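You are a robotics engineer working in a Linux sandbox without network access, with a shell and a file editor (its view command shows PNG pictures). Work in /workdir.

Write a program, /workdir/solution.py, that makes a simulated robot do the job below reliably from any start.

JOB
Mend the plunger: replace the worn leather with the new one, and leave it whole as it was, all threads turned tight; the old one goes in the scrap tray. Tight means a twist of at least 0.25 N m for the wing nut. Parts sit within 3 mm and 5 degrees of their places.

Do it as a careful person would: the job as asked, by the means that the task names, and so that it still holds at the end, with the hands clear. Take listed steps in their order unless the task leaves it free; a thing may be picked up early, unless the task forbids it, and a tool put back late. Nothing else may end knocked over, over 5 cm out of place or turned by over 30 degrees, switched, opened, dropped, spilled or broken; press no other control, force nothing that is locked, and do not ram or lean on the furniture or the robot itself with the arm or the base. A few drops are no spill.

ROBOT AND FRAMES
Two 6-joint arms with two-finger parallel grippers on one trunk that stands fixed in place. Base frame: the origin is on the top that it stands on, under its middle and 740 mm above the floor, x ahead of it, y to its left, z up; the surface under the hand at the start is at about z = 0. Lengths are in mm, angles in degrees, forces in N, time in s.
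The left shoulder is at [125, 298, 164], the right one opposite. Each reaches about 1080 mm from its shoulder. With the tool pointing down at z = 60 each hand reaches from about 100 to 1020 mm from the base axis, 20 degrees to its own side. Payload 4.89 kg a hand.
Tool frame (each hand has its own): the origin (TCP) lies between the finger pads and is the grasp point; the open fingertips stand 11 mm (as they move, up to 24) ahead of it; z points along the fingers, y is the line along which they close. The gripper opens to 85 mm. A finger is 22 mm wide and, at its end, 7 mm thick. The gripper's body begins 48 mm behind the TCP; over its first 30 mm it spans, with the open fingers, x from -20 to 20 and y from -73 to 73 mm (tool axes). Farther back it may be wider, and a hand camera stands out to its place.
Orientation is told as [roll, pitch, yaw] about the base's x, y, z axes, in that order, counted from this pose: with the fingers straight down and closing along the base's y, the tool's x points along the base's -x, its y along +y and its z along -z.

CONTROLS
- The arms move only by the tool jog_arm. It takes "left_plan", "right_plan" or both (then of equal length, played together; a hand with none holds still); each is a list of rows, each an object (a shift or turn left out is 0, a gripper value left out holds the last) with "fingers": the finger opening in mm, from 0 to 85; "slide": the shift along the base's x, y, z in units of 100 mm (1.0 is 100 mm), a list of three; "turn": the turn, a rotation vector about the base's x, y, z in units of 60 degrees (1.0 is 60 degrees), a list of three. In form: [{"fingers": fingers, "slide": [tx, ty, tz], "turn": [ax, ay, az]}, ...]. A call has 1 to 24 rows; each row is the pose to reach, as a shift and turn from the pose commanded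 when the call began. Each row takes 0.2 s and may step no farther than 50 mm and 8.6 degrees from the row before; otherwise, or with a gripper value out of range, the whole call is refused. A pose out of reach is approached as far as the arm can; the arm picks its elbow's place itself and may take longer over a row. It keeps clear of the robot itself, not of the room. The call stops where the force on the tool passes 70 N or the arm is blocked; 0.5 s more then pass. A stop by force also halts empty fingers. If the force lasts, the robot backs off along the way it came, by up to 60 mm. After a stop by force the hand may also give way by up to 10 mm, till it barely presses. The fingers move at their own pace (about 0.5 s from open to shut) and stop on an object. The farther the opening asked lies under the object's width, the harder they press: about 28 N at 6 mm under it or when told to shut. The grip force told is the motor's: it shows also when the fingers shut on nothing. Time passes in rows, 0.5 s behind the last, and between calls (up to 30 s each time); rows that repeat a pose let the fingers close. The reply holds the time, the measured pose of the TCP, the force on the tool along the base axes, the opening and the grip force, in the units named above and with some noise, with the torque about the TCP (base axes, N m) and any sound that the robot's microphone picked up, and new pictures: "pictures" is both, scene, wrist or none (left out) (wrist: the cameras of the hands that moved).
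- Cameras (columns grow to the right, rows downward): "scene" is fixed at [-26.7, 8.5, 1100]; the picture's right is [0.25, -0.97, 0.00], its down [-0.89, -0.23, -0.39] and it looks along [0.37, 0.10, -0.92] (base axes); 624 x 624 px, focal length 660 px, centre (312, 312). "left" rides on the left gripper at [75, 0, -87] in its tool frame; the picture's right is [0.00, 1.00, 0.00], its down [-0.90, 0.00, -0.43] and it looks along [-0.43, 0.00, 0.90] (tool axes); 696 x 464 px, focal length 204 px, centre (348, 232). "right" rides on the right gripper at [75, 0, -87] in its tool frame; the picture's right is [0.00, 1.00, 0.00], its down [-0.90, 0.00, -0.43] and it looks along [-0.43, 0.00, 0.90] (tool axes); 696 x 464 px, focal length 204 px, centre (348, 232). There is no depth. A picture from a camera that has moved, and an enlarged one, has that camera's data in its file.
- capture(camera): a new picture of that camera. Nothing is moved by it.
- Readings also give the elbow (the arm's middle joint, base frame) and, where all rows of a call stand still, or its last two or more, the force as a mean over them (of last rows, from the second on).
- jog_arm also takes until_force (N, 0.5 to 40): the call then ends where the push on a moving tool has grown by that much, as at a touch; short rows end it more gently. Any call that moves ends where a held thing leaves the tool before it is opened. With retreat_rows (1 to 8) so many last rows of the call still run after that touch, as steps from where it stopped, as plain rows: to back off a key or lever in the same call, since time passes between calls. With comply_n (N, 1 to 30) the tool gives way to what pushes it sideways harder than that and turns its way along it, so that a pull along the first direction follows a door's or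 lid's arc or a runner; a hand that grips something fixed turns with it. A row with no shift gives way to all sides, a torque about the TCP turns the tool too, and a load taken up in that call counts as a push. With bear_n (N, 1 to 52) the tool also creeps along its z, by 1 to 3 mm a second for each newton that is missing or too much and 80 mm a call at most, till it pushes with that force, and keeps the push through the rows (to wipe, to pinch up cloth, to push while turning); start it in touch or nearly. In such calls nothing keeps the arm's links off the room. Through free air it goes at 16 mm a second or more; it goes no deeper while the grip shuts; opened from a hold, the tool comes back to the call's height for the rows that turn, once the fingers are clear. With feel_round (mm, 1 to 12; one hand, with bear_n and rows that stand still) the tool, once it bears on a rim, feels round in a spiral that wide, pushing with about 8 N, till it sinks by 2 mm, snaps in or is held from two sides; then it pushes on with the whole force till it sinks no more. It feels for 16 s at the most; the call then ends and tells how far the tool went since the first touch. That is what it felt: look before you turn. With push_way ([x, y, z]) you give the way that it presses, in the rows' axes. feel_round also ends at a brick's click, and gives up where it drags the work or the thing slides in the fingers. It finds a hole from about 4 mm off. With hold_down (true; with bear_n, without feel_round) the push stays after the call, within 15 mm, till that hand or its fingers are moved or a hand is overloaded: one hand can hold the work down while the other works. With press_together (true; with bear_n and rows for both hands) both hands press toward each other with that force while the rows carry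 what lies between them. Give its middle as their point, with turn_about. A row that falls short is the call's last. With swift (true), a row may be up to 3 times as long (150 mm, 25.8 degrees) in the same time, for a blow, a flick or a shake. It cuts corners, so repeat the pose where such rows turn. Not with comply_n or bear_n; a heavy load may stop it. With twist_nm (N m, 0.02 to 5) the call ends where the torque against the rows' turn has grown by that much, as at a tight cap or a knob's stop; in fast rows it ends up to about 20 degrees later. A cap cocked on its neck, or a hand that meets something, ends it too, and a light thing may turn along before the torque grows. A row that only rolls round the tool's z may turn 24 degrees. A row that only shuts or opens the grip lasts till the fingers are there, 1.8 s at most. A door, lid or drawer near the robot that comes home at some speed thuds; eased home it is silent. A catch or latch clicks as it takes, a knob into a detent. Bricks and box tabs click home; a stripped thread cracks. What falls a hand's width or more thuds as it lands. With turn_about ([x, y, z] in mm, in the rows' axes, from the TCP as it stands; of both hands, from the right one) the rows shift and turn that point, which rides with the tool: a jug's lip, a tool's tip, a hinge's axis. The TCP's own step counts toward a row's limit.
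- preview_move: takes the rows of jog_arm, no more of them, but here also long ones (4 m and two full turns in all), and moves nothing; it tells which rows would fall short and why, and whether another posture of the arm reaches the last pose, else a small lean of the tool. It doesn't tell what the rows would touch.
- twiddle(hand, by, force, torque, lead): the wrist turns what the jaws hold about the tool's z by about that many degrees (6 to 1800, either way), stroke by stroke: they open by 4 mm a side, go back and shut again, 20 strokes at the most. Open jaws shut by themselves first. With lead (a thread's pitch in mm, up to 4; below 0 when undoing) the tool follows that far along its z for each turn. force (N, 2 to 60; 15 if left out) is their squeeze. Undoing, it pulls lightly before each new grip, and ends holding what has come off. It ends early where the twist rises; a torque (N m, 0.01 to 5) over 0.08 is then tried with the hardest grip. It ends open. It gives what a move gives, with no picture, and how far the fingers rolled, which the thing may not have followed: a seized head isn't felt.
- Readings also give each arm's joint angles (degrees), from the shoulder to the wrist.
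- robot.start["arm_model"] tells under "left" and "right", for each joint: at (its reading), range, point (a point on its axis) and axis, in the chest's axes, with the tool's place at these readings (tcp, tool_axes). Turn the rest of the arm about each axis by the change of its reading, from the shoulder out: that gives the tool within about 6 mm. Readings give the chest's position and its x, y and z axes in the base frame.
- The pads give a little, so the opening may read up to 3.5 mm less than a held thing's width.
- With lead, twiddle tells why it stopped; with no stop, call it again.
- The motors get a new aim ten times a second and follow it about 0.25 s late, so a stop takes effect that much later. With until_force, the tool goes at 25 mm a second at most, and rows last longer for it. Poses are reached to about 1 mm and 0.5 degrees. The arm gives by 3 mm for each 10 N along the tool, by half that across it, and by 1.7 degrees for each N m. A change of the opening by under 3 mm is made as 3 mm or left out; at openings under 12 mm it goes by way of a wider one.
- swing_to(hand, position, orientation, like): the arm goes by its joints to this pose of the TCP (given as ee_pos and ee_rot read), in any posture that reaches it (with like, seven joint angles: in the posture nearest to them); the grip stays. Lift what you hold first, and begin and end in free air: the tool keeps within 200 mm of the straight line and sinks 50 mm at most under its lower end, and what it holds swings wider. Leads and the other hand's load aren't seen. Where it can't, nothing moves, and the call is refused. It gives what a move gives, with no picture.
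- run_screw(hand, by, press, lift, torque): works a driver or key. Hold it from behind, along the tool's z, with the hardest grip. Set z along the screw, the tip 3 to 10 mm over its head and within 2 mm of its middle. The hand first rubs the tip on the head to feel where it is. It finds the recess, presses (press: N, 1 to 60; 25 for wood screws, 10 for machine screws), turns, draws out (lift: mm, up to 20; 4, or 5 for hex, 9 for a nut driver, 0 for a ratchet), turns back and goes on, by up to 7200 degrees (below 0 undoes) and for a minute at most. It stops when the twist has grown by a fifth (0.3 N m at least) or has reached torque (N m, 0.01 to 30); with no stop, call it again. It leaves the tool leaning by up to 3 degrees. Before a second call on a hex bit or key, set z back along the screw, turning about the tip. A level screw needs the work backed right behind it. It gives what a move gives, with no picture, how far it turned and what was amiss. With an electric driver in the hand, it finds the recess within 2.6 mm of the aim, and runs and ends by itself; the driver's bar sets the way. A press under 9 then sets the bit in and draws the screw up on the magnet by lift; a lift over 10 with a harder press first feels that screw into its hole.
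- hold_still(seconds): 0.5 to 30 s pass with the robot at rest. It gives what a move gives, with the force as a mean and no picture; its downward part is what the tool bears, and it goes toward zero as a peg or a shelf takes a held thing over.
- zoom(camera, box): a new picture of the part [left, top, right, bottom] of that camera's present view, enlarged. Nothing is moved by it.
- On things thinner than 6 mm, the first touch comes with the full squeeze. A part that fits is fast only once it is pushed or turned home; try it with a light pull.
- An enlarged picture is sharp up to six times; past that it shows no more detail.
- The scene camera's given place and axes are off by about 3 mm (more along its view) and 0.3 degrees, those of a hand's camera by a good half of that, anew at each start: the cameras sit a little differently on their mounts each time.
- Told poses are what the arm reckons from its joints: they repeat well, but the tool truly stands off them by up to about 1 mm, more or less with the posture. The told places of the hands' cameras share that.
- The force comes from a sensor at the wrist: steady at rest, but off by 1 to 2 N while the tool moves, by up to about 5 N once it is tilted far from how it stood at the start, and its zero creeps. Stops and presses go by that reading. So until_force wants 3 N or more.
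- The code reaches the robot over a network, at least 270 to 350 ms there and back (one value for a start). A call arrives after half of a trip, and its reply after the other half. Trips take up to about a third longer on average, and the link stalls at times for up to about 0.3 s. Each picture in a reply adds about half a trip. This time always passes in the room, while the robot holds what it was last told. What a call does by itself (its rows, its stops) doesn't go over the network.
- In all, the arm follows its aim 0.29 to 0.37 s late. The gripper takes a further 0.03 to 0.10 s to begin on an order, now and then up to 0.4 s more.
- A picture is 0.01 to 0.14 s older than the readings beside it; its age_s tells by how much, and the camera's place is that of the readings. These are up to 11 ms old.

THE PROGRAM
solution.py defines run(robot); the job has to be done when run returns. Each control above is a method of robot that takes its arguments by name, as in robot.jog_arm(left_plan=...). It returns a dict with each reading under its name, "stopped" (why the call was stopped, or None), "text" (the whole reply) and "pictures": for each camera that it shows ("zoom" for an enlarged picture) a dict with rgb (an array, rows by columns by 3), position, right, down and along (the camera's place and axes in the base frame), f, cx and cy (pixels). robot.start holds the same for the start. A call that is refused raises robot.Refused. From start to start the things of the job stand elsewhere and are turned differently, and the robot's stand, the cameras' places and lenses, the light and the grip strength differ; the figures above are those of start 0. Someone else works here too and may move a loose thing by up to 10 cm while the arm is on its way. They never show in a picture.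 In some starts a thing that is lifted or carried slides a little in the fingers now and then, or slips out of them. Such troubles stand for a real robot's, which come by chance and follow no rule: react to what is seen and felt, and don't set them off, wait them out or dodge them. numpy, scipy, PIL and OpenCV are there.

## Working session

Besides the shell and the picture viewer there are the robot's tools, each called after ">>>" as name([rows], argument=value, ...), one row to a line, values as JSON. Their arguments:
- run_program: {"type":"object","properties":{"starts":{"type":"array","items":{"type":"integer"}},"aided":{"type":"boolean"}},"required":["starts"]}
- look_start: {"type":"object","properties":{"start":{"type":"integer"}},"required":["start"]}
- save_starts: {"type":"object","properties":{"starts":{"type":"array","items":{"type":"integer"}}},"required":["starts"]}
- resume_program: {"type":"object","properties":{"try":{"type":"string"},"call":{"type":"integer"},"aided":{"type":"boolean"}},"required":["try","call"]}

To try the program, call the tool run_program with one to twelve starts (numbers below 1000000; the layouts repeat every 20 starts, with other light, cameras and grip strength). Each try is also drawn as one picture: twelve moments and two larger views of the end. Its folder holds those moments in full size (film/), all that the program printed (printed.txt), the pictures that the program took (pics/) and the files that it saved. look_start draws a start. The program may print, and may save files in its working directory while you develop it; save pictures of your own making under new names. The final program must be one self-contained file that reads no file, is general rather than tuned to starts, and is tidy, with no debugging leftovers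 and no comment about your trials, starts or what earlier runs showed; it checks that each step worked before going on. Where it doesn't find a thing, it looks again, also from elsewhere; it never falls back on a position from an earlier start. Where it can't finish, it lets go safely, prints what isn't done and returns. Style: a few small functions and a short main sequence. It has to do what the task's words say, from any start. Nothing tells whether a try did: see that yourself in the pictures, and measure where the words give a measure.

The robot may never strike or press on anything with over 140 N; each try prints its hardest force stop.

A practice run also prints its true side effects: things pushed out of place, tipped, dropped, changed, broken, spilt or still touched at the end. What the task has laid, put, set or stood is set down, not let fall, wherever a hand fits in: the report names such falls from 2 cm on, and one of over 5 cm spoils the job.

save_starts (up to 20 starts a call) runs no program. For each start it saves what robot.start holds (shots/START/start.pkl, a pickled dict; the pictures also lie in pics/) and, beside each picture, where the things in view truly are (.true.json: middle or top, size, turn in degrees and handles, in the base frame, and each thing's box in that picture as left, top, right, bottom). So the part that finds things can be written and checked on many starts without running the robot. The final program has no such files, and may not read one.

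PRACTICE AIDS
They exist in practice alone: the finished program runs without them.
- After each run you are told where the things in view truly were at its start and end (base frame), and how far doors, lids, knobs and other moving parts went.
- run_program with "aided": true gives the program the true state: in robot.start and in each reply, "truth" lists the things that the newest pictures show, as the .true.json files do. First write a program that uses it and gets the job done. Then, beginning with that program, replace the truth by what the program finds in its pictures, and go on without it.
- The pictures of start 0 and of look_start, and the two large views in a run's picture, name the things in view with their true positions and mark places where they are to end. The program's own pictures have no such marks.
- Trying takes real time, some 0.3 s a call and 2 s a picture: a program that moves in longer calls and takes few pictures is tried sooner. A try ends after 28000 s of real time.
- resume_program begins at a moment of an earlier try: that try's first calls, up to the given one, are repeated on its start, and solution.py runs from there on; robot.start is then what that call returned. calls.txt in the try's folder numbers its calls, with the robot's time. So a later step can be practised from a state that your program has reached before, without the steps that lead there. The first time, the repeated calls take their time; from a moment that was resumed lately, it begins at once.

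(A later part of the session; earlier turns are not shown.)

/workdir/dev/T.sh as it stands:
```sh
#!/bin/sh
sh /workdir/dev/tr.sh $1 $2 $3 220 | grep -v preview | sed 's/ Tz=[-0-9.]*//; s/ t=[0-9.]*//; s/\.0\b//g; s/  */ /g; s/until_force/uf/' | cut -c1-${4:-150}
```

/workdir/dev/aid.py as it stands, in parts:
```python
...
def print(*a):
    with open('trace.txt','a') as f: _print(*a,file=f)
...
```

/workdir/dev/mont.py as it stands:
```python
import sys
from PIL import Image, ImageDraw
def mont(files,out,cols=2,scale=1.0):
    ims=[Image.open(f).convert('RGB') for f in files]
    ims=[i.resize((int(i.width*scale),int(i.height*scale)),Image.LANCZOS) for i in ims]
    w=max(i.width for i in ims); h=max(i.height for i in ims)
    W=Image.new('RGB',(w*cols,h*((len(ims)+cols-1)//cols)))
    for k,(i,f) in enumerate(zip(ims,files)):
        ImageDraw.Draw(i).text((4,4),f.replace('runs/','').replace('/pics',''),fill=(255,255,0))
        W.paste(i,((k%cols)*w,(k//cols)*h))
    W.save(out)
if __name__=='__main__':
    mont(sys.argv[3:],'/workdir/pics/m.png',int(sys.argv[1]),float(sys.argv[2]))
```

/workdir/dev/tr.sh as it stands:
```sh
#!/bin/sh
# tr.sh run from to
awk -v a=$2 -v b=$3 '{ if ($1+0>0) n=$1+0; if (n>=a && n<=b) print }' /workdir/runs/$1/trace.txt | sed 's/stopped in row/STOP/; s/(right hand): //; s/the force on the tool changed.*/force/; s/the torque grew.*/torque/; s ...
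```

>>> run_program(starts=[60,61,68,69,70,71,72,73], aided=true)

```text
start 60: the program ran to its end; ended at 813 s after 405 calls; force stops 0; side effects: none; picture: runs/041_start60/film.png
truly, at the start (base frame, mm): new leather middle [378.0, -57.0, 9.0], turned -79.0 degrees; follower plate middle [255.0, 50.0, 119.0], turned -90.0 degrees; wing nut middle [255.0, 50.0, 138.0], turned -90.0 degrees; worn leather middle [255.0, 50.0, 103.0], turned -90.0 degrees; leaflet middle [591.0, -67.0, 133.0], turned -85.0 degrees
truly, at the end (base frame, mm): new leather middle [256.0, 50.0, 103.0], turned -77.0 degrees; follower plate middle [255.0, 49.0, 119.0], turned -90.0 degrees; wing nut middle [255.0, 50.0, 139.0], turned 69.0 degrees; worn leather middle [243.0, 270.0, 13.0], turned -94.0 degrees; scrap top [235.0, 290.0, 4.0], turned -90.0 degrees; scrap tray middle [235.0, 290.0, 14.0], turned -90.0 degrees
126 INJ follo at [ -50. -165.  106.]; 159 INJ worn  at [ -8. 230.  70.]; 213 INJ new l at [  0.  -1. 158.]; The plunger is mended.

start 61: the program ran to its end; ended at 940 s after 471 calls; force stops 0; side effects: none; picture: runs/041_start61/film.png
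truly, at the start (base frame, mm): new leather middle [165.0, -63.0, 9.0], turned 173.0 degrees; follower plate middle [305.0, -50.0, 119.0], turned -90.0 degrees; wing nut middle [305.0, -50.0, 138.0], turned -90.0 degrees; worn leather middle [305.0, -50.0, 103.0], turned -90.0 degrees; scrap top [285.0, 190.0, 4.0], turned -90.0 degrees; leaflet middle [545.0, -35.0, 133.0], turned -102.0 degrees; scrap tray middle [285.0, 190.0, 14.0], turned -90.0 degrees
truly, at the end (base frame, mm): new leather middle [305.0, -50.0, 103.0], turned 172.0 degrees; follower plate middle [305.0, -49.0, 119.0], turned -104.0 degrees; wing nut middle [305.0, -50.0, 139.0], turned 70.0 degrees; worn leather middle [287.0, 193.0, 13.0], turned -72.0 degrees; scrap top [285.0, 190.0, 4.0], turned -90.0 degrees; scrap tray middle [285.0, 190.0, 14.0], turned -90.0 degrees; leaflet middle [545.0, -35.0, 133.0], turned -102.0 degrees
102 INJ wing  at [  15. -105.  158.]; 154 INJ follo at [-13. -32. 158.]; 202 INJ worn  at [ -6. 138. 158.]; The plunger is mended.

start 68: the program ran to its end; ended at 991 s after 476 calls; force stops 0; side effects: none; picture: runs/041_start68/film.png
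truly, at the start (base frame, mm): new leather middle [160.0, -138.0, 9.0], turned 8.0 degrees; follower plate middle [255.0, 50.0, 119.0], turned -90.0 degrees; wing nut middle [255.0, 50.0, 138.0], turned -90.0 degrees; worn leather middle [255.0, 50.0, 103.0], turned -90.0 degrees; scrap top [235.0, 290.0, 4.0], turned -90.0 degrees; leaflet middle [529.0, 56.0, 133.0], turned -102.0 degrees; scrap tray middle [235.0, 290.0, 14.0], turned -90.0 degrees
truly, at the end (base frame, mm): new leather middle [255.0, 50.0, 103.0], turned 14.0 degrees; follower plate middle [256.0, 50.0, 119.0], turned -89.0 degrees; wing nut middle [255.0, 50.0, 138.0], turned 47.0 degrees; worn leather middle [237.0, 293.0, 13.0], turned -90.0 degrees; scrap top [235.0, 290.0, 4.0], turned -90.0 degrees; scrap tray middle [235.0, 290.0, 14.0], turned -90.0 degrees; leaflet middle [529.0, 56.0, 133.0], turned -102.0 degrees
197 INJ new l at [-32. -63. 158.]; 256 INJ follo at [  91. -115.  158.]; 322 INJ wing  at [ -1.   0. 158.]; The plunger is mended.

start 69: the program ran to its end; ended at 1050 s after 526 calls; force stops 0; side effects: wp cup old was dropped, not set down; picture: runs/041_start69/film.png
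truly, at the start (base frame, mm): new leather middle [291.0, -221.0, 9.0], turned -139.0 degrees; follower plate middle [255.0, -100.0, 119.0], turned -90.0 degrees; wing nut middle [255.0, -100.0, 138.0], turned -90.0 degrees; worn leather middle [255.0, -100.0, 103.0], turned -90.0 degrees; scrap top [235.0, 140.0, 4.0], turned -90.0 degrees; leaflet middle [587.0, -57.0, 133.0], turned -81.0 degrees
truly, at the end (base frame, mm): new leather middle [255.0, -100.0, 103.0], turned -149.0 degrees; follower plate middle [256.0, -100.0, 119.0], turned -90.0 degrees; wing nut middle [255.0, -100.0, 139.0], turned -125.0 degrees; worn leather middle [246.0, 139.0, 13.0], turned -92.0 degrees; scrap top [235.0, 140.0, 4.0], turned -90.0 degrees; scrap tray middle [235.0, 140.0, 14.0], turned -90.0 degrees; leaflet middle [587.0, -57.0, 133.0], turned -81.0 degrees
110 INJ wing  at [ 14.  29. 158.]; 133 wing nut is not in its place; 187 INJ follo at [ 65. 115.  71.]; 221 INJ worn  at [ -9. 239.  88.]; 269 INJ new l at [ 28. -92. 158.]; The plunger is mended.

start 70: the program ran to its end; ended at 1233 s after 597 calls; force stops 0; side effects: none; picture: runs/041_start70/film.png
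truly, at the start (base frame, mm): new leather middle [179.0, -77.0, 9.0], turned 18.0 degrees; follower plate middle [255.0, 50.0, 119.0], turned -90.0 degrees; wing nut middle [255.0, 50.0, 138.0], turned -90.0 degrees; worn leather middle [255.0, 50.0, 103.0], turned -90.0 degrees; scrap top [235.0, 290.0, 4.0], turned -90.0 degrees; leaflet middle [541.0, 52.0, 133.0], turned -99.0 degrees
truly, at the end (base frame, mm): new leather middle [254.0, 50.0, 103.0], turned 19.0 degrees; follower plate middle [255.0, 51.0, 119.0], turned -60.0 degrees; wing nut middle [255.0, 50.0, 139.0], turned 51.0 degrees; worn leather middle [239.0, 292.0, 13.0], turned -90.0 degrees; scrap top [235.0, 290.0, 4.0], turned -90.0 degrees; scrap tray middle [235.0, 290.0, 14.0], turned -90.0 degrees; leaflet middle [541.0, 52.0, 133.0], turned -99.0 degrees
108 INJ wing  at [  6. -34. 158.]; 185 INJ worn  at [-17. 242.  39.]; 261 follower plate gone; 290 INJ follo at [ -0.   1. 158.]; The plunger is mended.

start 71: the program ran to its end; ended at 944 s after 477 calls; force stops 0; side effects: none; picture: runs/041_start71/film.png
truly, at the start (base frame, mm): new leather middle [226.0, -227.0, 9.0], turned -35.0 degrees; follower plate middle [305.0, -100.0, 119.0], turned -90.0 degrees; wing nut middle [305.0, -100.0, 138.0], turned -90.0 degrees; worn leather middle [305.0, -100.0, 103.0], turned -90.0 degrees; scrap top [285.0, 140.0, 4.0], turned -90.0 degrees; leaflet middle [526.0, -76.0, 133.0], turned -87.0 degrees; scrap tray middle [285.0, 140.0, 14.0], turned -90.0 degrees; grease tin middle [740.0, -580.0, 25.0], turned -90.0 degrees
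truly, at the end (base frame, mm): new leather middle [305.0, -100.0, 103.0], turned -33.0 degrees; follower plate middle [305.0, -100.0, 119.0], turned -89.0 degrees; wing nut middle [305.0, -100.0, 139.0], turned 52.0 degrees; worn leather middle [294.0, 139.0, 13.0], turned -89.0 degrees; scrap top [285.0, 140.0, 4.0], turned -90.0 degrees; scrap tray middle [285.0, 140.0, 14.0], turned -90.0 degrees; leaflet middle [526.0, -76.0, 133.0], turned -87.0 degrees
135 INJ follo at [  79. -174.  141.]; 170 INJ worn  at [-15. 241.  56.]; 218 INJ new l at [ -80. -127.  112.]; 317 INJ wing  at [  20. -140.   88.]; The plunger is mended.

start 72: the program ran to its end; ended at 978 s after 469 calls; force stops 0; side effects: none; picture: runs/041_start72/film.png
truly, at the start (base frame, mm): new leather middle [313.0, -206.0, 9.0], turned -174.0 degrees; follower plate middle [305.0, 0.0, 119.0], turned -90.0 degrees; wing nut middle [305.0, 0.0, 138.0], turned -90.0 degrees; worn leather middle [305.0, 0.0, 103.0], turned -90.0 degrees; scrap top [285.0, 240.0, 4.0], turned -90.0 degrees; leaflet middle [537.0, -111.0, 133.0], turned -78.0 degrees; scrap tray middle [285.0, 240.0, 14.0], turned -90.0 degrees
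truly, at the end (base frame, mm): new leather middle [305.0, 0.0, 103.0], turned -172.0 degrees; follower plate middle [305.0, 0.0, 119.0], turned -91.0 degrees; wing nut middle [305.0, 0.0, 139.0], turned 67.0 degrees; worn leather middle [290.0, 244.0, 13.0], turned -4.0 degrees; scrap top [286.0, 240.0, 4.0], turned -90.0 degrees; scrap tray middle [286.0, 240.0, 14.0], turned -90.0 degrees
154 INJ worn  at [ -4. 103. 158.]; 232 INJ new l at [   9. -206.   88.]; 292 INJ follo at [-33. -94. 158.]; The plunger is mended.

start 73: the program ran to its end; ended at 2546 s after 1587 calls; force stops 1, the hardest at 93 N; side effects: none; picture: runs/041_start73/film.png
truly, at the start (base frame, mm): new leather middle [144.0, -223.0, 9.0], turned 84.0 degrees; follower plate middle [155.0, 0.0, 119.0], turned -90.0 degrees; wing nut middle [155.0, 0.0, 138.0], turned -90.0 degrees; worn leather middle [155.0, 0.0, 103.0], turned -90.0 degrees; scrap top [135.0, 240.0, 4.0], turned -90.0 degrees; leaflet middle [419.0, 124.0, 133.0], turned -71.0 degrees; grease tin middle [590.0, -480.0, 25.0], turned -90.0 degrees
truly, at the end (base frame, mm): 
103 INJ wing  at [  35. -135.   89.]; 163 something is in way of hand; 169 INJ worn  at [  80. -171.  310.]; 253 new leather gone; 291 INJ new l at [  14. -281.  158.]; 373 INJ follo at [ -40. -131.  112.]; 399 a part slipped out of fingers; 451 follower plate gone; 475 follower plate is nowhere to be seen; 522 follower plate gone; 544 follower plate is nowhere to be seen; 556 follower plate gone; 570 follower plate gone; 600 follower plate gone; 609 follower plate gone; 628 follower plate is nowhere to be seen; 641 follower plate gone; 657 follower plate gone; 689 follower plate gone; 697 follower plate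 gone; 719 follower plate is nowhere to be seen; 731 follower plate gone; 745 follower plate gone; 779 follower plate gone; 805 follower plate is nowhere to be seen; 856 follower plate gone; 867 follower plate gone; 885 follower plate is nowhere to be seen; 913 follower plate gone; 915 follower plate gone; 943 follower plate gone; 952 follower plate gone; 960 follower plate gone; 979 follower plate is nowhere to be seen; 992 follower plate gone; 1007 follower plate gone; 1040 follower plate gone; 1048 follower plate gone; 1069 follower plate is nowhere to be seen; 1123 follower plate gone; 1159 a part slipped out of fingers; 1172 there is no free place on table; 1279 wing nut gone; 1301 wing nut gone; 1323 wing nut gone; 1350 wing nut is not in fingers; 1370 wing nut gone; 1389 wing nut gone; 1413 wing nut is not in fingers; 1434 wing nut gone; 1453 wing nut gone; 1472 wing nut gone; 1498 wing nut is not in fingers; 1519 wing nut gone; 1538 wing nut gone; 1559 wing nut gone; 1585 wing nut is not in fingers; Stopped, as the wing nut is not in the fingers. Not done: screw on the wing nut; turn the wing nut tight; check the work.
```

```bash
cd /workdir; sh dev/T.sh runs/041_start73 100 172 170 | grep -v "fallen" | head -90
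```

```text
awk: fatal: cannot open file `/workdir/runs/runs/041_start73/trace.txt' for reading: No such file or directory
```

View /workdir/runs/041_start73/film.png

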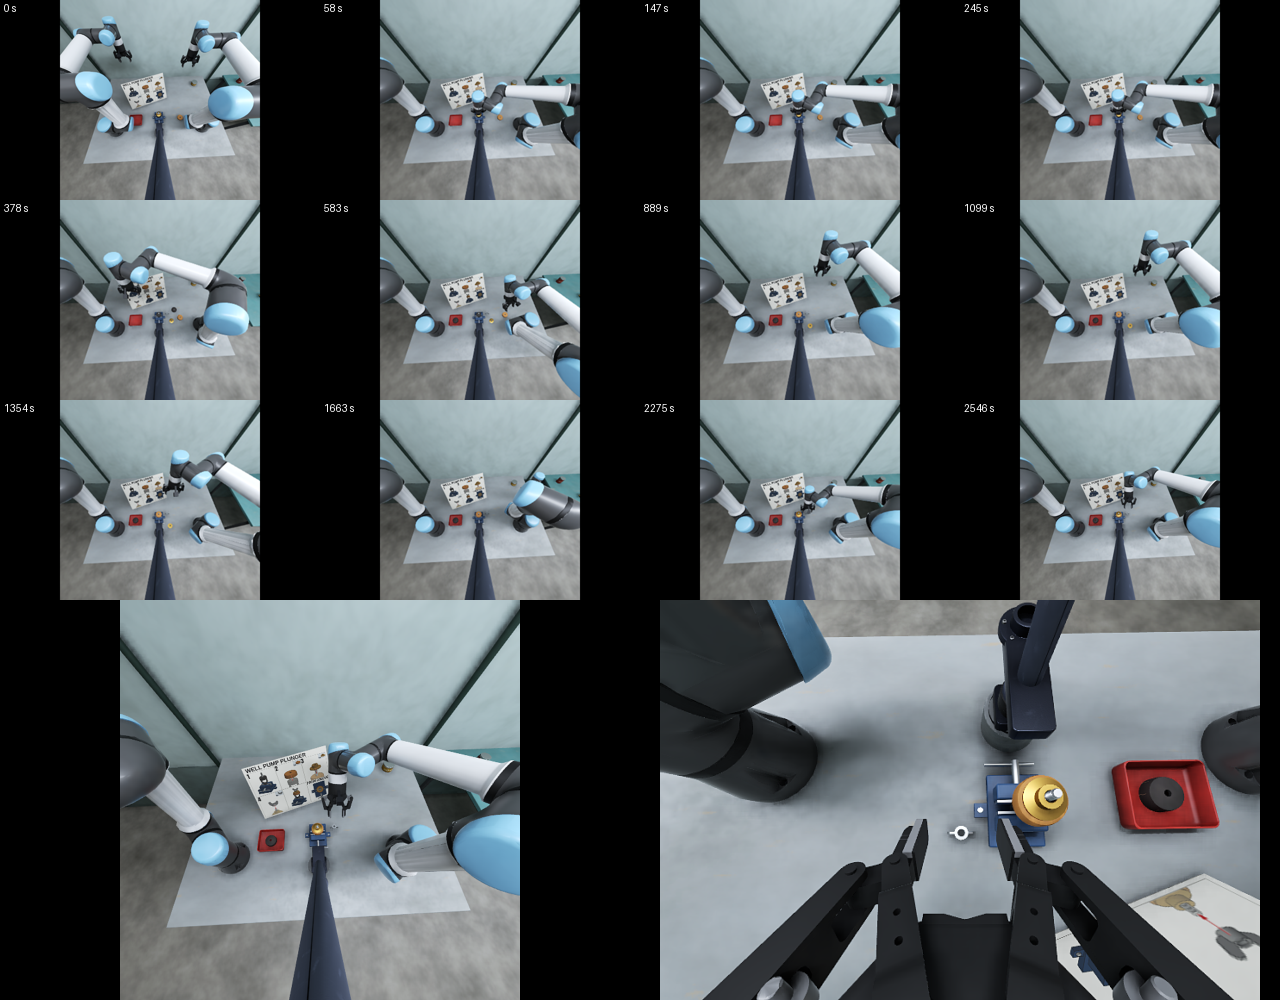

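```bash
cd /workdir; sh dev/T.sh 041_start73 150 172 170 | head -40; echo ......; sh dev/T.sh 041_start73 368 476 150 | grep -v "^[0-9]* n=" | head -70
```

```text
150 pic25 SEE scrap tray [137.6 238.7 0. 0. 0. ] s=0.70 c=1.00
151 n=9 p=[239.7,239.6,339.1] r=[-0.4,0,0.3] F=[0.1,-1.3,0.8] gap=40.5 g=0.1
152 n=2 p=[241,238,340.4] r=[0.2,0,-0.2] F=[-0.2,-0.6,0] gap=40.5 g=0
153 pic26 SEE scrap tray [135.5 239.7 0. 0. 0. ] s=0.83 c=1.00
154 n=8 p=[155.6,-0.7,340.2] r=[0.2,0,-0.2] F=[-0.5,0.2,0.2] gap=40.5 g=0
155 n=2 p=[154.5,1,339.8] r=[-0.3,0,0.3] F=[0,0.1,0.1] gap=40.5 g=0
156 n=9 p=[154.9,0.5,188.4] r=[-0.3,0,0.3] F=[-0.2,-0.5,1] gap=40.5 g=0.1
157 pic27 SEE worn leather [154.9 -0.9 93.3 0. 0. ] s=0.77 c=1.00
158 pic28 SEE worn leather [154.9 -0.9 93.3 0. 0. ] s=0.77 c=1.00
159 n=2 {'f': 72} p=[154.9,0.5,188.5] r=[-0.3,0,0.3] F=[-0.3,-0.5,1] gap=72.5 g=0.1
160 n=3 p=[154.9,-0.4,148.5] r=[-0.3,0,0.3] F=[-0.3,-0.1,0.8] gap=72.5 g=0.2
161 n=9 {'uf': 10} p=[154.9,-0.4,116.5] r=[-0.3,0,0.3] F=[-0.5,0.3,0.8] gap=72.5 g=0
162 n=2 {'f': 54} p=[155.2,-1.5,116.2] r=[-0.7,-0.1,0.3] F=[-0.6,17.9,0.2] gap=58 g=12.7 stops so far: 1, the hardest at 93 N STOP 2 the force on the tool passed its limi
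163 n=14 {'uf': 12} p=[155.1,-1.4,128.6] r=[-1,-0.2,0.3] F=[-0.4,1.5,0.5] gap=58.5 g=17.2 stops so far: 1, the hardest at 93 N STOP 5 force
SETBACK something is in the way of the hand
164 n=10 p=[154.7,-1.3,332.8] r=[-1.1,-0.2,0.3] F=[0.3,-0.1,0.1] gap=58.5 g=17.2 stops so far: 1, the hardest at 93 N
165 n=2 p=[155.4,-1.3,333.1] r=[0,-0.3,-0.2] F=[-0.4,-0.3,0] gap=58.5 g=17.2 stops so far: 1, the hardest at 93 N
166 n=6 p=[250.2,-135.5,332.9] r=[-0.1,0,-0.1] F=[-0.5,0.3,0.5] gap=58.5 g=17.1 stops so far: 1, the hardest at 93 N
169 n=4 p=[235.2,-170.4,332.9] r=[0,0,-0.2] F=[-0.3,0.4,0.2] gap=72.8 g=0.1 heard: thud stops so far: 1, the hardest at 93 N
SETBACK INJECTED worn at [ 80. -171. 310.]
170 n=2 {'f': 85} p=[235.2,-170.4,332.8] r=[0,0,-0.2] F=[-0.5,0.3,0.3] gap=85.2 g=0.1 stops so far: 1, the hardest at 93 N
171 n=2 {'uf': 12} p=[235.2,-170.4,332.8] r=[0,0,-0.2] F=[-0.7,0.3,0.5] gap=85.2 g=0.1 stops so far: 1, the hardest at 93 N
172 n=2 p=[235.1,-170.2,340.1] r=[0,0,-0.2] F=[0,-0.1,0.1] gap=85.2 g=0.1 stops so far: 1, the hardest at 93 N
......
SETBACK INJECTED follo at [ -40. -131. 112.]
378 pic79 SEE follower plate [152.8 -0.4 118.1 0. 0. ] s=0.19 c=0.00
379 pic80 SEE follower plate [155.9 1.6 118.6 0. 0. ] s=0.18 c=0.00
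383 pic82 SEE follower plate [ 114.9 -132.3 0. 0. 0. ] s=0.97 c=0.83
383 pic82 SEE follower plate (fallen) [ 115. -132.3 0. 0. 0. ] s=0.64 c=0.83
385 pic83 SEE follower plate [ 115.2 -131.9 0. 0. 0. ] s=0.94 c=1.00
385 pic83 SEE follower plate (fallen) [ 115.2 -131.9 0. 0. 0. ] s=0.69 c=1.00
393 pic85 SEE follower plate [ 114.5 -131.1 -0.4 0. 0. ] s=1.04 c=1.00
393 pic85 SEE follower plate (fallen) [ 114.5 -129.4 -3.5 0. 0. ] s=0.58 c=0.58
SETBACK a part slipped out of the fingers
403 pic86 SEE follower plate [153.5 1.1 116.1 0. 0. ] s=0.19 c=0.00
404 pic87 SEE follower plate [152.8 1. 117.1 0. 0. ] s=0.18 c=0.00
408 pic89 SEE follower plate [ 62. -109.6 0. 0. 0. ] s=0.35 c=0.00
408 pic89 SEE follower plate (fallen) [ 62.1 -109.6 0. 0. 0. ] s=1.03 c=0.00
409 pic90 SEE follower plate [151.2 64.8 0. 0. 0. ] s=0.23 c=0.00
409 pic90 SEE follower plate (fallen) [151.3 64.8 0. 0. 0. ] s=0.34 c=0.00
410 pic91 SEE follower plate [ 62.1 -109.6 0. 0. 0. ] s=0.34 c=0.00
410 pic91 SEE follower plate (fallen) [ 62.1 -109.6 0. 0. 0. ] s=1.02 c=0.00
411 pic92 SEE follower plate [153.5 53.9 0. 0. 0. ] s=0.15 c=0.33
411 pic92 SEE follower plate (fallen) [153. 53.5 0. 0. 0. ] s=0.21 c=0.25
414 pic94 SEE follower plate [133.4 14.8 0. 0. 0. ] s=0.16 c=0.08
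414 pic94 SEE follower plate (fallen) [134. 14.9 0. 0. 0. ] s=0.23 c=0.17
425 pic99 SEE follower plate [570. 34.8 0. 0. 0. ] s=0.16 c=0.67
425 pic99 SEE follower plate (fallen) [576.4 21.5 0. 0. 0. ] s=0.23 c=0.42
426 pic100 SEE follower plate [543.2 56.5 0. 0. 0. ] s=0.16 c=0.58
426 pic100 SEE follower plate (fallen) [542.9 56.3 0. 0. 0. ] s=0.19 c=0.67
427 pic101 SEE follower plate [558. -3.1 0. 0. 0. ] s=0.16 c=0.42
427 pic101 SEE follower plate (fallen) [564.4 3.1 0. 0. 0. ] s=0.16 c=0.50
428 pic102 SEE follower plate [543. 56.4 0. 0. 0. ] s=0.14 c=0.67
428 pic102 SEE follower plate (fallen) [541.3 70.2 0. 0. 0. ] s=0.19 c=0.42
429 pic103 SEE follower plate [570.1 36.2 0. 0. 0. ] s=0.17 c=0.58
429 pic103 SEE follower plate (fallen) [567. 35.6 0. 0. 0. ] s=0.19 c=0.58
430 pic104 SEE follower plate [558.2 -3.3 0. 0. 0. ] s=0.14 c=0.42
430 pic104 SEE follower plate (fallen) [557.2 14.4 0. 0. 0. ] s=0.17 c=0.67
433 pic106 SEE follower plate [ 561.6 -474.3 0. 0. 0. ] s=0.18 c=0.42
433 pic106 SEE follower plate (fallen) [ 582.6 -460.3 0. 0. 0. ] s=0.22 c=0.67
434 pic107 SEE follower plate [ 573.8 -460. 0. 0. 0. ] s=0.14 c=0.50
434 pic107 SEE follower plate (fallen) [ 582.3 -460.7 0. 0. 0. ] s=0.21 c=0.58
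443 pic112 SEE follower plate [150.6 11.9 0. 0. 0. ] s=0.19 c=0.25
443 pic112 SEE follower plate (fallen) [150.7 12.1 0. 0. 0. ] s=0.22 c=0.08
449 pic115 SEE follower plate [ 62.6 -109. 0. 0. 0. ] s=0.37 c=1.00
449 pic115 SEE follower plate (fallen) [ 62.6 -109. 0. 0. 0. ] s=1.05 c=1.00
451 pic116 SEE follower plate [ 62.3 -109.8 0. 0. 0. ] s=0.34 c=0.00
451 pic116 SEE follower plate (fallen) [ 62.3 -109.8 0. 0. 0. ] s=1.03 c=0.00
SETBACK the follower plate is not where it should be
452 pic117 SEE follower plate [ 62.2 -109.8 0. 0. 0. ] s=0.33 c=0.00
452 pic117 SEE follower plate (fallen) [ 62.2 -109.8 0. 0. 0. ] s=1.04 c=0.00
460 pic121 SEE follower plate [573.6 -73.5 0. 0. 0. ] s=0.12 c=0.58
460 pic121 SEE follower plate (fallen) [559.6 -83.6 0. 0. 0. ] s=0.24 c=0.92
461 pic122 SEE follower plate [548.5 -49.2 0. 0. 0. ] s=0.15 c=0.50
461 pic122 SEE follower plate (fallen) [542.2 -40.6 0. 0. 0. ] s=0.19 c=0.67
462 pic123 SEE follower plate [560.1 -76.7 0. 0. 0. ] s=0.12 c=0.83
462 pic123 SEE follower plate (fallen) [559.2 -83.2 0. 0. 0. ] s=0.25 c=0.75
463 pic124 SEE follower plate [548.5 -49.4 0. 0. 0. ] s=0.16 c=0.67
463 pic124 SEE follower plate (fallen) [549. -59.9 0. 0. 0. ] s=0.17 c=0.58
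464 pic125 SEE follower plate [548.5 -49.2 0. 0. 0. ] s=0.17 c=0.58
464 pic125 SEE follower plate (fallen) [542. -41.2 0. 0. 0. ] s=0.20 c=0.67
467 pic127 SEE follower plate [ 562.1 -475.3 0. 0. 0. ] s=0.17 c=0.33
467 pic127 SEE follower plate (fallen) [ 556.9 -472.7 0. 0. 0. ] s=0.24 c=0.33
468 pic128 SEE follower plate [ 587.8 -451.1 0. 0. 0. ] s=0.15 c=0.42
468 pic128 SEE follower plate (fallen) [ 583.9 -459.7 0. 0. 0. ] s=0.18 c=0.67
469 pic129 SEE follower plate [ 587.6 -450.5 0. 0. 0. ] s=0.17 c=0.50
469 pic129 SEE follower plate (fallen) [ 575.8 -466.5 0. 0. 0. ] s=0.22 c=0.58
SETBACK the follower plate is nowhere to be seen
```

```bash
cd /workdir; grep "wing nut\|SETBACK\|STEP" runs/041_start73/trace.txt | awk '$1<130 || ($1>1150 && $1<1352) || $1=="STEP"' | grep -v "SETBACK the follower" | cut -c1-150 | head -70; ls runs/041_start73/pics | head -5; ls runs/041_start73/pics | wc -l
```

```text
STEP clear_left_arm axis None mount [-73.8   0.1  87.2] grey None
STEP survey axis None mount [-73.8   0.1  87.2] grey None
STEP lay_aside wing nut axis [154.9   0.1] mount [-76.4  -1.8  88.4] grey [168. 175. 183.]
22 pic7 SEE wing nut [154.9   0.1 125.6   0.4   0. ] s=0.74 c=1.00 true [155.0, 0.0, 138.0] -90.0 tilt 0
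23 pic8 SEE wing nut [154.9   0.1 125.6   0.4   0. ] s=0.74 c=1.00 true [155.0, 0.0, 138.0] -90.0 tilt 0
32 pic9 SEE wing nut [154.9   0.1 126.1  90.3   0. ] s=0.62 c=1.00 true [155.0, 0.0, 139.0] 0.0 tilt 0
112 pic11 SEE wing nut [154.9   0.1 127.4 -88.1   0. ] s=0.13 c=0.25
116 pic13 SEE wing nut [192.4 -90.6   0.    2.9   0. ] s=0.40 c=1.00
116 pic13 SEE wing nut (fallen) [193.1 -87.4   0.  103.8  16.3] s=0.28 c=0.92
116 pic13 SEE wing nut (fallen) [196.6 -87.5   0.   94.3  18. ] s=0.27 c=0.75
117 pic14 SEE wing nut [151.3  22.2   0.  -59.1   0. ] s=0.33 c=0.42
117 pic14 SEE wing nut (fallen) [158.2  27.3   0.  101.7 -11.2] s=0.38 c=0.33
117 pic14 SEE wing nut (fallen) [156.4  27.4   0.  107.3  -0.6] s=0.42 c=0.33
118 pic15 SEE wing nut [138.8 -47.3   0.   85.9   0. ] s=0.20 c=0.42
118 pic15 SEE wing nut (fallen) [142.6 -59.6   0.  180.7  -6.5] s=0.25 c=0.58
118 pic15 SEE wing nut (fallen) [145.7 -53.4   0.  180.1 -11.2] s=0.29 c=0.58
119 pic16 SEE wing nut [110.4   0.5   0.  -87.4   0. ] s=0.21 c=0.58
119 pic16 SEE wing nut (fallen) [ 100.3  -10.7    0.  -165.     1.8] s=0.35 c=0.58
119 pic16 SEE wing nut (fallen) [  94.8   -5.7    0.  -152.9  -24.8] s=0.35 c=0.42
120 pic17 SEE wing nut [192.5 -90.7   0.    3.1   0. ] s=0.41 c=1.00
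120 pic17 SEE wing nut (fallen) [193.8 -89.4   0.  102.3  21.9] s=0.26 c=1.00
120 pic17 SEE wing nut (fallen) [196.7 -89.1   0.   94.   27.2] s=0.29 c=0.75
122 pic18 SEE wing nut [191.2 -89.7   0.   -0.4   0. ] s=0.55 c=1.00
122 pic18 SEE wing nut (fallen) [190.3 -98.6   0.   69.8  27.8] s=0.27 c=0.75
122 pic18 SEE wing nut (fallen) [196.7 -89.8   0.   89.6   0. ] s=0.31 c=0.75
STEP lay_aside follower plate axis [154.9   0.1] mount [-76.4  -1.8  88.4] grey [168. 175. 183.]
STEP scrap axis [154.9   0.1] mount [-76.4  -1.8  88.4] grey [168. 175. 183.]
STEP put_on new leather axis [154.9   0.1] mount [-76.4  -1.8  88.4] grey [168. 175. 183.]
STEP put_on follower plate axis [154.9   0.1] mount [-76.4  -1.8  88.4] grey [168. 175. 183.]
STEP run_down axis [154.9   0.1] mount [-76.4  -1.8  88.4] grey [168. 175. 183.]
1263 pic554 SEE wing nut [154.9   0.1 122.8 -20.9   0. ] s=0.12 c=0.25
1264 pic555 SEE wing nut [154.9   0.1 122.8 -27.    0. ] s=0.13 c=0.25
1269 pic557 SEE wing nut [191.1 -87.8   0.   -0.2   0. ] s=0.54 c=1.00
1269 pic557 SEE wing nut (fallen) [192.5 -91.1   0.   71.9 -12.1] s=0.29 c=1.00
1269 pic557 SEE wing nut (fallen) [197.4 -88.2   0.   98.8  16. ] s=0.30 c=0.75
1271 pic558 SEE wing nut [191.3 -89.3   0.   -0.2   0. ] s=0.55 c=1.00
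1271 pic558 SEE wing nut (fallen) [191.7 -82.3   0.  105.9  -8.6] s=0.27 c=0.67
1271 pic558 SEE wing nut (fallen) [197.9 -90.9   0.   99.9  24.5] s=0.27 c=0.83
1279 pic560 SEE wing nut [193.  -89.2   2.8  16.3   0. ] s=0.28 c=1.00
1279 pic560 SEE wing nut (fallen) [181.1 -75.4  16.1 -69.5  -8.6] s=0.25 c=1.00
1279 pic560 SEE wing nut (fallen) [190.  -89.3  -1.  -99.  -26.2] s=0.31 c=0.75
1283 pic561 SEE wing nut [154.9   0.1 122.8 -30.5   0. ] s=0.13 c=0.25
1284 pic562 SEE wing nut [154.9   0.1 122.8 -29.6   0. ] s=0.14 c=0.25
1290 pic564 SEE wing nut [191.  -87.6   0.    0.    0. ] s=0.52 c=1.00
1290 pic564 SEE wing nut (fallen) [193.7 -88.9   0.   66.5 -26. ] s=0.27 c=0.92
1290 pic564 SEE wing nut (fallen) [197.1 -87.9   0.  100.8  21. ] s=0.31 c=0.75
1293 pic565 SEE wing nut [191.4 -89.5   0.    0.    0. ] s=0.54 c=1.00
1293 pic565 SEE wing nut (fallen) [193.5 -89.1   0.   74.8 -27.8] s=0.28 c=1.00
1293 pic565 SEE wing nut (fallen) [197.8 -92.3   0.   93.1  27.8] s=0.31 c=0.75
1301 pic567 SEE wing nut [192.  -88.8   4.5 -10.1   0. ] s=0.34 c=1.00
1301 pic567 SEE wing nut (fallen) [188.  -90.1   1.8  78.1  -5.2] s=0.22 c=1.00
1301 pic567 SEE wing nut (fallen) [ 190.3  -87.6   -4.9 -105.2  -37.6] s=0.28 c=1.00
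1305 pic568 SEE wing nut [154.9   0.1 123.4 -88.1   0. ] s=0.12 c=0.25
1306 pic569 SEE wing nut [154.9   0.1 127.3 -89.6   0. ] s=0.11 c=0.25
1311 pic571 SEE wing nut [190.9 -87.9   0.   -0.2   0. ] s=0.53 c=1.00
1311 pic571 SEE wing nut (fallen) [192.4 -92.8   0.   69.2  -7.1] s=0.27 c=0.92
1311 pic571 SEE wing nut (fallen) [197.2 -88.2   0.   99.6  16.6] s=0.32 c=0.83
1314 pic572 SEE wing nut [191.3 -89.4   0.    0.    0. ] s=0.52 c=1.00
1314 pic572 SEE wing nut (fallen) [193.7 -89.    0.   74.2 -26.9] s=0.28 c=1.00
1314 pic572 SEE wing nut (fallen) [197.7 -88.5   0.   99.1  16.9] s=0.28 c=0.75
1323 pic574 SEE wing nut [193.  -89.4   3.2  16.3   0. ] s=0.29 c=1.00
1323 pic574 SEE wing nut (fallen) [181.1 -75.3  16.1 -69.   -7.1] s=0.24 c=1.00
1323 pic574 SEE wing nut (fallen) [ 188.2  -88.9    3.7 -105.2  -10.5] s=0.28 c=1.00
1327 pic575 SEE wing nut [154.9   0.1 127.6 -87.8   0. ] s=0.13 c=0.25
1328 pic576 SEE wing nut [154.9   0.1 127.6 -87.8   0. ] s=0.13 c=0.25
1333 pic578 SEE wing nut [191.3 -87.6   0.    0.2   0. ] s=0.52 c=1.00
1333 pic578 SEE wing nut (fallen) [191.6 -94.1   0.   71.9   5.3] s=0.28 c=0.83
1333 pic578 SEE wing nut (fallen) [197.8 -87.9   0.   99.3  18.6] s=0.32 c=0.75
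1336 pic579 SEE wing nut [191.3 -89.4   0.   -0.2   0. ] s=0.55 c=1.00
1336 pic579 SEE wing nut (fallen) [192.4 -86.7   0.  103.8  13. ] s=0.29 c=0.92
000_left.json
000_left.png
000_right.json
000_right.png
000_scene.json
1322
```

```bash
cd /workdir; ls runs/041_start73/pics | sed -n '20,26p'; python3 - <<'E'
import glob,re
fs=sorted(glob.glob('runs/041_start73/pics/*zoom*.png'),key=lambda f:int(re.findall(r'(\d+)_',f.split('/')[-1])[0]))
print(len(fs)); print(' '.join(fs[i-1] for i in (18,89,115,558,560,567)))
open('/tmp/l','w').write(' '.join(fs[i-1] for i in (18,89,115,558,560,567)))
E
python3 dev/mont.py 3 0.6 $(cat /tmp/l); sh dev/T.sh 041_start73 1155 1176 170 | grep -v SEE | head -30
```

```text
028_zoom.png
029_zoom.json
029_zoom.png
041_zoom.json
041_zoom.png
1000_zoom.json
1000_zoom.png
658
runs/041_start73/pics/153_zoom.png runs/041_start73/pics/456_zoom.png runs/041_start73/pics/498_zoom.png runs/041_start73/pics/1337_zoom.png runs/041_start73/pics/1345_zoom.png runs/041_start73/pics/1368_zoom.png
1155 n=9 {'uf': 10} p=[360.7,-509.2,25] r=[-0.1,-35.2,89.9] F=[-1.3,-0.2,0.9] gap=62 g=0.1 stops so far: 1, the hardest at 93 N
1156 n=2 {'f': 39} p=[360.6,-509.2,25.2] r=[-0.1,-35.2,89.9] F=[-1.5,-0.3,1.1] gap=45.2 g=30.4 stops so far: 1, the hardest at 93 N
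1157 n=8 {'uf': 12} p=[360.3,-509.2,56.5] r=[-0.1,-35.2,89.9] F=[-1.3,0.3,-1.5] gap=45.2 g=30.3 stops so far: 1, the hardest at 93 N
1158 n=6 p=[360.2,-501.2,58.7] r=[-0.2,-0.1,89.9] F=[-1.1,-0.3,-0.5] gap=45.2 g=30.1 stops so far: 1, the hardest at 93 N
1159 n=24 p=[360,-501.4,58.8] r=[-0.2,-0.1,-60.8] F=[-0.7,-0.5,-0.4] gap=39.5 g=0.1 stops so far: 1, the hardest at 93 N STOP 20 the held thing left the tool; 
SETBACK a part slipped out of the fingers
1160 n=2 {'f': 53.5} p=[360,-501.4,58.8] r=[-0.2,-0.1,-60.6] F=[-0.9,-0.4,-0.2] gap=53.5 g=0 stops so far: 1, the hardest at 93 N
1161 n=14 {'uf': 12} p=[360.2,-501.5,128.5] r=[-0.2,-0.1,-60.6] F=[-0.6,-0.3,-0.7] gap=53.5 g=0 stops so far: 1, the hardest at 93 N
1162 n=13 {'uf': 12} p=[359.7,-501.5,187.6] r=[-0.2,-0.1,-60.6] F=[-0.6,-0.3,-0.1] gap=53.5 g=0 stops so far: 1, the hardest at 93 N
1163 n=15 p=[154.8,-0.2,187.4] r=[-0.2,0.1,0.1] F=[-0.9,-0.5,-0.4] gap=53.5 g=0 stops so far: 1, the hardest at 93 N
1166 n=8 p=[154.9,-0.3,340.2] r=[-0.1,0,0] F=[-1.2,-0.7,-0.7] gap=53.5 g=0.2 stops so far: 1, the hardest at 93 N
1167 n=10 p=[430,-200,340.4] r=[0,0.1,0] F=[-1.5,-0.1,-0.4] gap=53.5 g=0 stops so far: 1, the hardest at 93 N
SETBACK there is no free place on the table
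1173 n=2 {'f': 67.5} p=[429.8,-199.8,340.4] r=[-0.1,0,0] F=[-1.5,-0.1,-0.4] gap=67.5 g=0 stops so far: 1, the hardest at 93 N
1174 n=2 {'uf': 12} p=[429.8,-199.8,340.4] r=[-0.1,0,0] F=[-1.5,-0.1,-0.1] gap=67.5 g=0 stops so far: 1, the hardest at 93 N
1175 n=10 p=[154.8,0.3,339.8] r=[-0.1,0,0] F=[-0.6,-0.6,-0.1] gap=67.5 g=0 stops so far: 1, the hardest at 93 N
1176 n=9 p=[154.4,0.1,188.2] r=[-0.1,0,0] F=[-1.1,0,0.5] gap=67.5 g=0 stops so far: 1, the hardest at 93 N
```

View /workdir/pics/m.png

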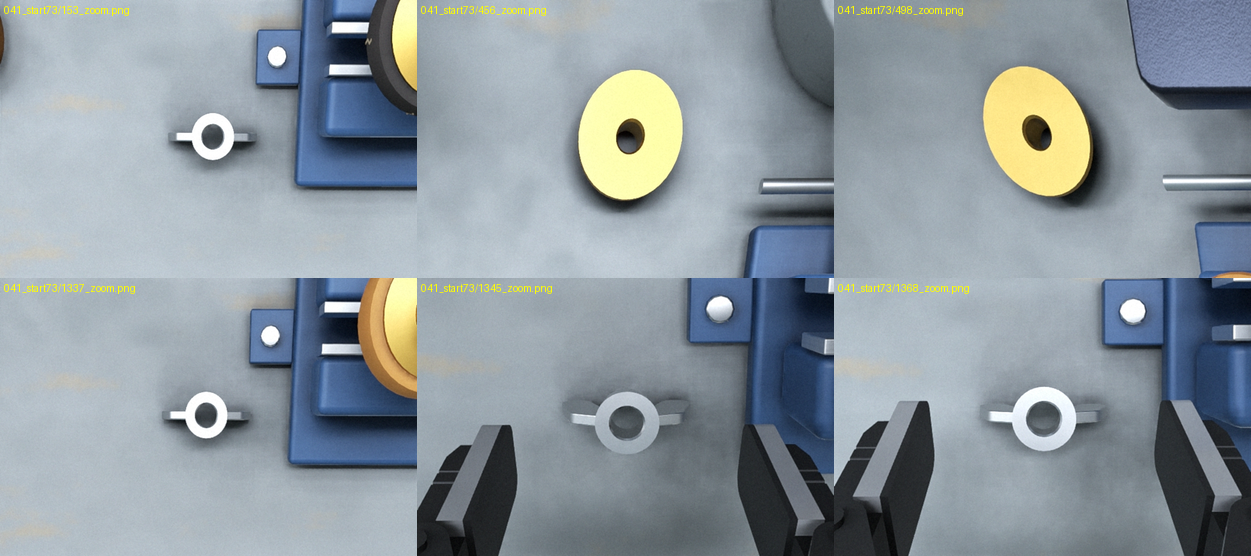

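```bash
cd /workdir; cat dev/ex.py; echo ----; cat dev/s.py; echo ----; cat dev/e8.py; echo ---; grep -n "" runs/041_start73/calls.txt | sed -n '155,166p' | cut -c1-200; for r in 036 037 038 039; do echo $r; cat runs/${r}_start58/printed.txt | cut -c1-220 | head -14; done
```

```text
def TR(job, *names):
    r = job.robot.r.capture(camera='right')
    out = {}
    for a in r.get('truth', []):
        if a['name'] in names: print('   TRUE', a['name'], a.get('centre'), 'yaw', a.get('yaw'), 'tilt', a.get('tilt')); out[a['name']] = a
    return out
def ST(hand, tag=''):
    print(tag, 'pose', hand.pose, 'F', hand.read('ft_force'), 'gap', hand.read('finger_gap'), 'g', hand.read('gripper_force'))
def setup(robot, axis, mount, grey):
    r = _Spy(robot)
    start = dict(robot.hold_still(seconds=0.5))
    start['pictures'] = {s: robot.capture(camera=s)['pictures'][s] for s in ('right', 'left')}
    r.start = start
    job = Job(r); job.axis = np.array(axis, float); job.hand.grey = np.array(grey, float)
    return job
----
AX, MO, GR = (204.9, -99.7), None, (158, 163, 164)
THINGS = [(NUT, (260, -100))]
----
def run(robot):
    def S(r): print(r['time'],r['right_ee_pos'],r['right_ee_rot'],r['right_ft_force'],r['right_finger_gap'],r['right_gripper_force'],(r['stopped'] or '')[20:75],[ (a['centre'],a['yaw'],a['tilt']) for a in robot.capture(camera='right')['truth'] if 'worn' in a['name']])
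    r=robot.jog_arm(right_plan=[{"fingers":48.0}]*2); print(r['time'],r['right_finger_gap'],r['right_gripper_force'])
    S(robot.hold_still(seconds=1))
    S(robot.hold_still(seconds=2))
    S(robot.jog_arm(right_plan=[{"slide":[0,0,0.05*k]} for k in range(1,13)], until_force=12))
---
155:155 347.8 s jog_arm
156:156 350.6 s jog_arm
157:157 350.9 s zoom
158:158 351.6 s zoom
159:159 353.4 s jog_arm
160:160 354.9 s jog_arm
161:161 357.7 s jog_arm
162:162 359.6 s jog_arm
163:163 361.5 s jog_arm
164:164 364.4 s jog_arm
165:165 365.8 s jog_arm
166:166 368.0 s jog_arm
036
t_ee_rot: [0.0, 0.2, 99.9]
left_ft_force: [1.0, 0.3, 0.6]
left_torque: [-0.03, 0.14, -0.01]
left_finger_gap: 85.1
left_gripper_force: 0.1
left_joint angles: [-130.6, -10.6, 0.0, 84.3, 73.6, 90.1, -30.7]
left_elbow: [116.0, 364.9, 581.9]
right_ee_pos: [256.6, -48.6, 127.3]
right_ee_rot: [-1.9, -0.4, 0.2]
right_ft_force: [-4.0, 9.1, 27.7]
right_torque: [-0.81, 0.05, -0.09]
right_finger_gap: 56.3
right_gripper_force: 24.4
right_joint angles: [44.5, -2.8, 0.0, 126.5, 122.6, 91.6, 44.3]
037
355.3 [256.4, -48.7, 127.2] [-1.9, -0.4, 0.2] [-3.9, 9.1, 27.7] 56.3 24.9 stopped (right hand): the force on the tool passed its limit at 120 N (the readings are from after the stop); the commanded pose is now the measur
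357.1 [256.5, -48.9, 127.7] [-0.9, -0.4, 0.2] [-1.8, 7.2, 25.5] 56.3 26.3 None [([255.0, -50.0, 106.0], -87.0, 9)]
358.9 [256.7, -49.0, 127.9] [-0.8, -0.5, 0.2] [0.6, 9.9, 22.2] 56.3 26.0 None [([255.0, -50.0, 106.0], -87.0, 9)]
360.6 [256.7, -49.0, 127.9] [-0.8, -0.4, 0.2] [-0.5, 8.2, 19.9] 56.3 27.4 None [([255.0, -50.0, 106.0], -87.0, 9)]
362.4 [256.7, -49.0, 127.9] [-0.8, -0.3, 0.1] [-0.8, 8.1, 20.0] 56.3 26.6 None [([255.0, -50.0, 106.0], -87.0, 9)]
364.2 [256.7, -49.0, 127.9] [-0.7, -0.3, 0.2] [-0.2, 8.4, 17.5] 56.3 26.7 None [([255.0, -50.0, 106.0], -87.0, 9)]
365.9 [256.7, -49.0, 128.0] [-0.7, -0.3, 0.2] [0.1, 8.9, 14.8] 56.3 26.3 None [([255.0, -50.0, 106.0], -87.0, 9)]
367.7 [256.7, -49.0, 128.1] [-0.6, -0.3, 0.2] [0.7, 9.2, 12.2] 56.3 26.5 None [([255.0, -50.0, 106.0], -87.0, 9)]
369.5 [256.7, -49.1, 128.1] [-0.6, -0.3, 0.2] [1.4, 9.6, 9.7] 56.3 26.7 None [([255.0, -50.0, 106.0], -87.0, 9)]
371.2 [256.7, -49.1, 128.2] [-0.5, -0.3, 0.2] [1.9, 9.9, 6.7] 56.3 27.0 None [([255.0, -50.0, 107.0], -87.0, 10)]
038
354.4 58.0 11.8
356.2 [255.3, -50.6, 116.5] [-0.1, 0.0, 0.1] [0.3, -0.2, 0.8] 58.0 11.2  [([255.0, -50.0, 103.0], -93.0, 0)]
359.6 [255.3, -50.6, 116.5] [-0.1, 0.0, 0.1] [0.2, -0.1, 0.7] 58.0 11.4  [([255.0, -50.0, 103.0], -93.0, 0)]
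363.5 [255.3, -50.7, 177.0] [0.0, 0.0, 0.1] [0.2, 0.1, 0.1] 58.0 11.1  [([254.0, -50.0, 163.0], -93.0, 0)]
039
354.4 58.0 30.7
355.3 [256.8, -48.6, 127.2] [-1.9, -0.4, 0.2] [-3.9, 9.1, 27.7] 56.3 24.4 : the force on the tool passed its limit at 120 N (the  [([255.0, -50.0, 106.0], -87.0, 9)]
358.7 [257.0, -48.8, 127.7] [-1.0, -0.4, 0.2] [-2.1, 6.9, 28.6] 56.3 26.5  [([255.0, -50.0, 106.0], -87.0, 9)]
361.1 [256.2, -46.5, 132.4] [0.2, -0.1, 0.1] [-4.5, 6.0, 7.6] 49.3 6.0 ght hand): the force on the tool changed by as much as  [([255.0, -50.0, 106.0], -85.0, 7)]
```

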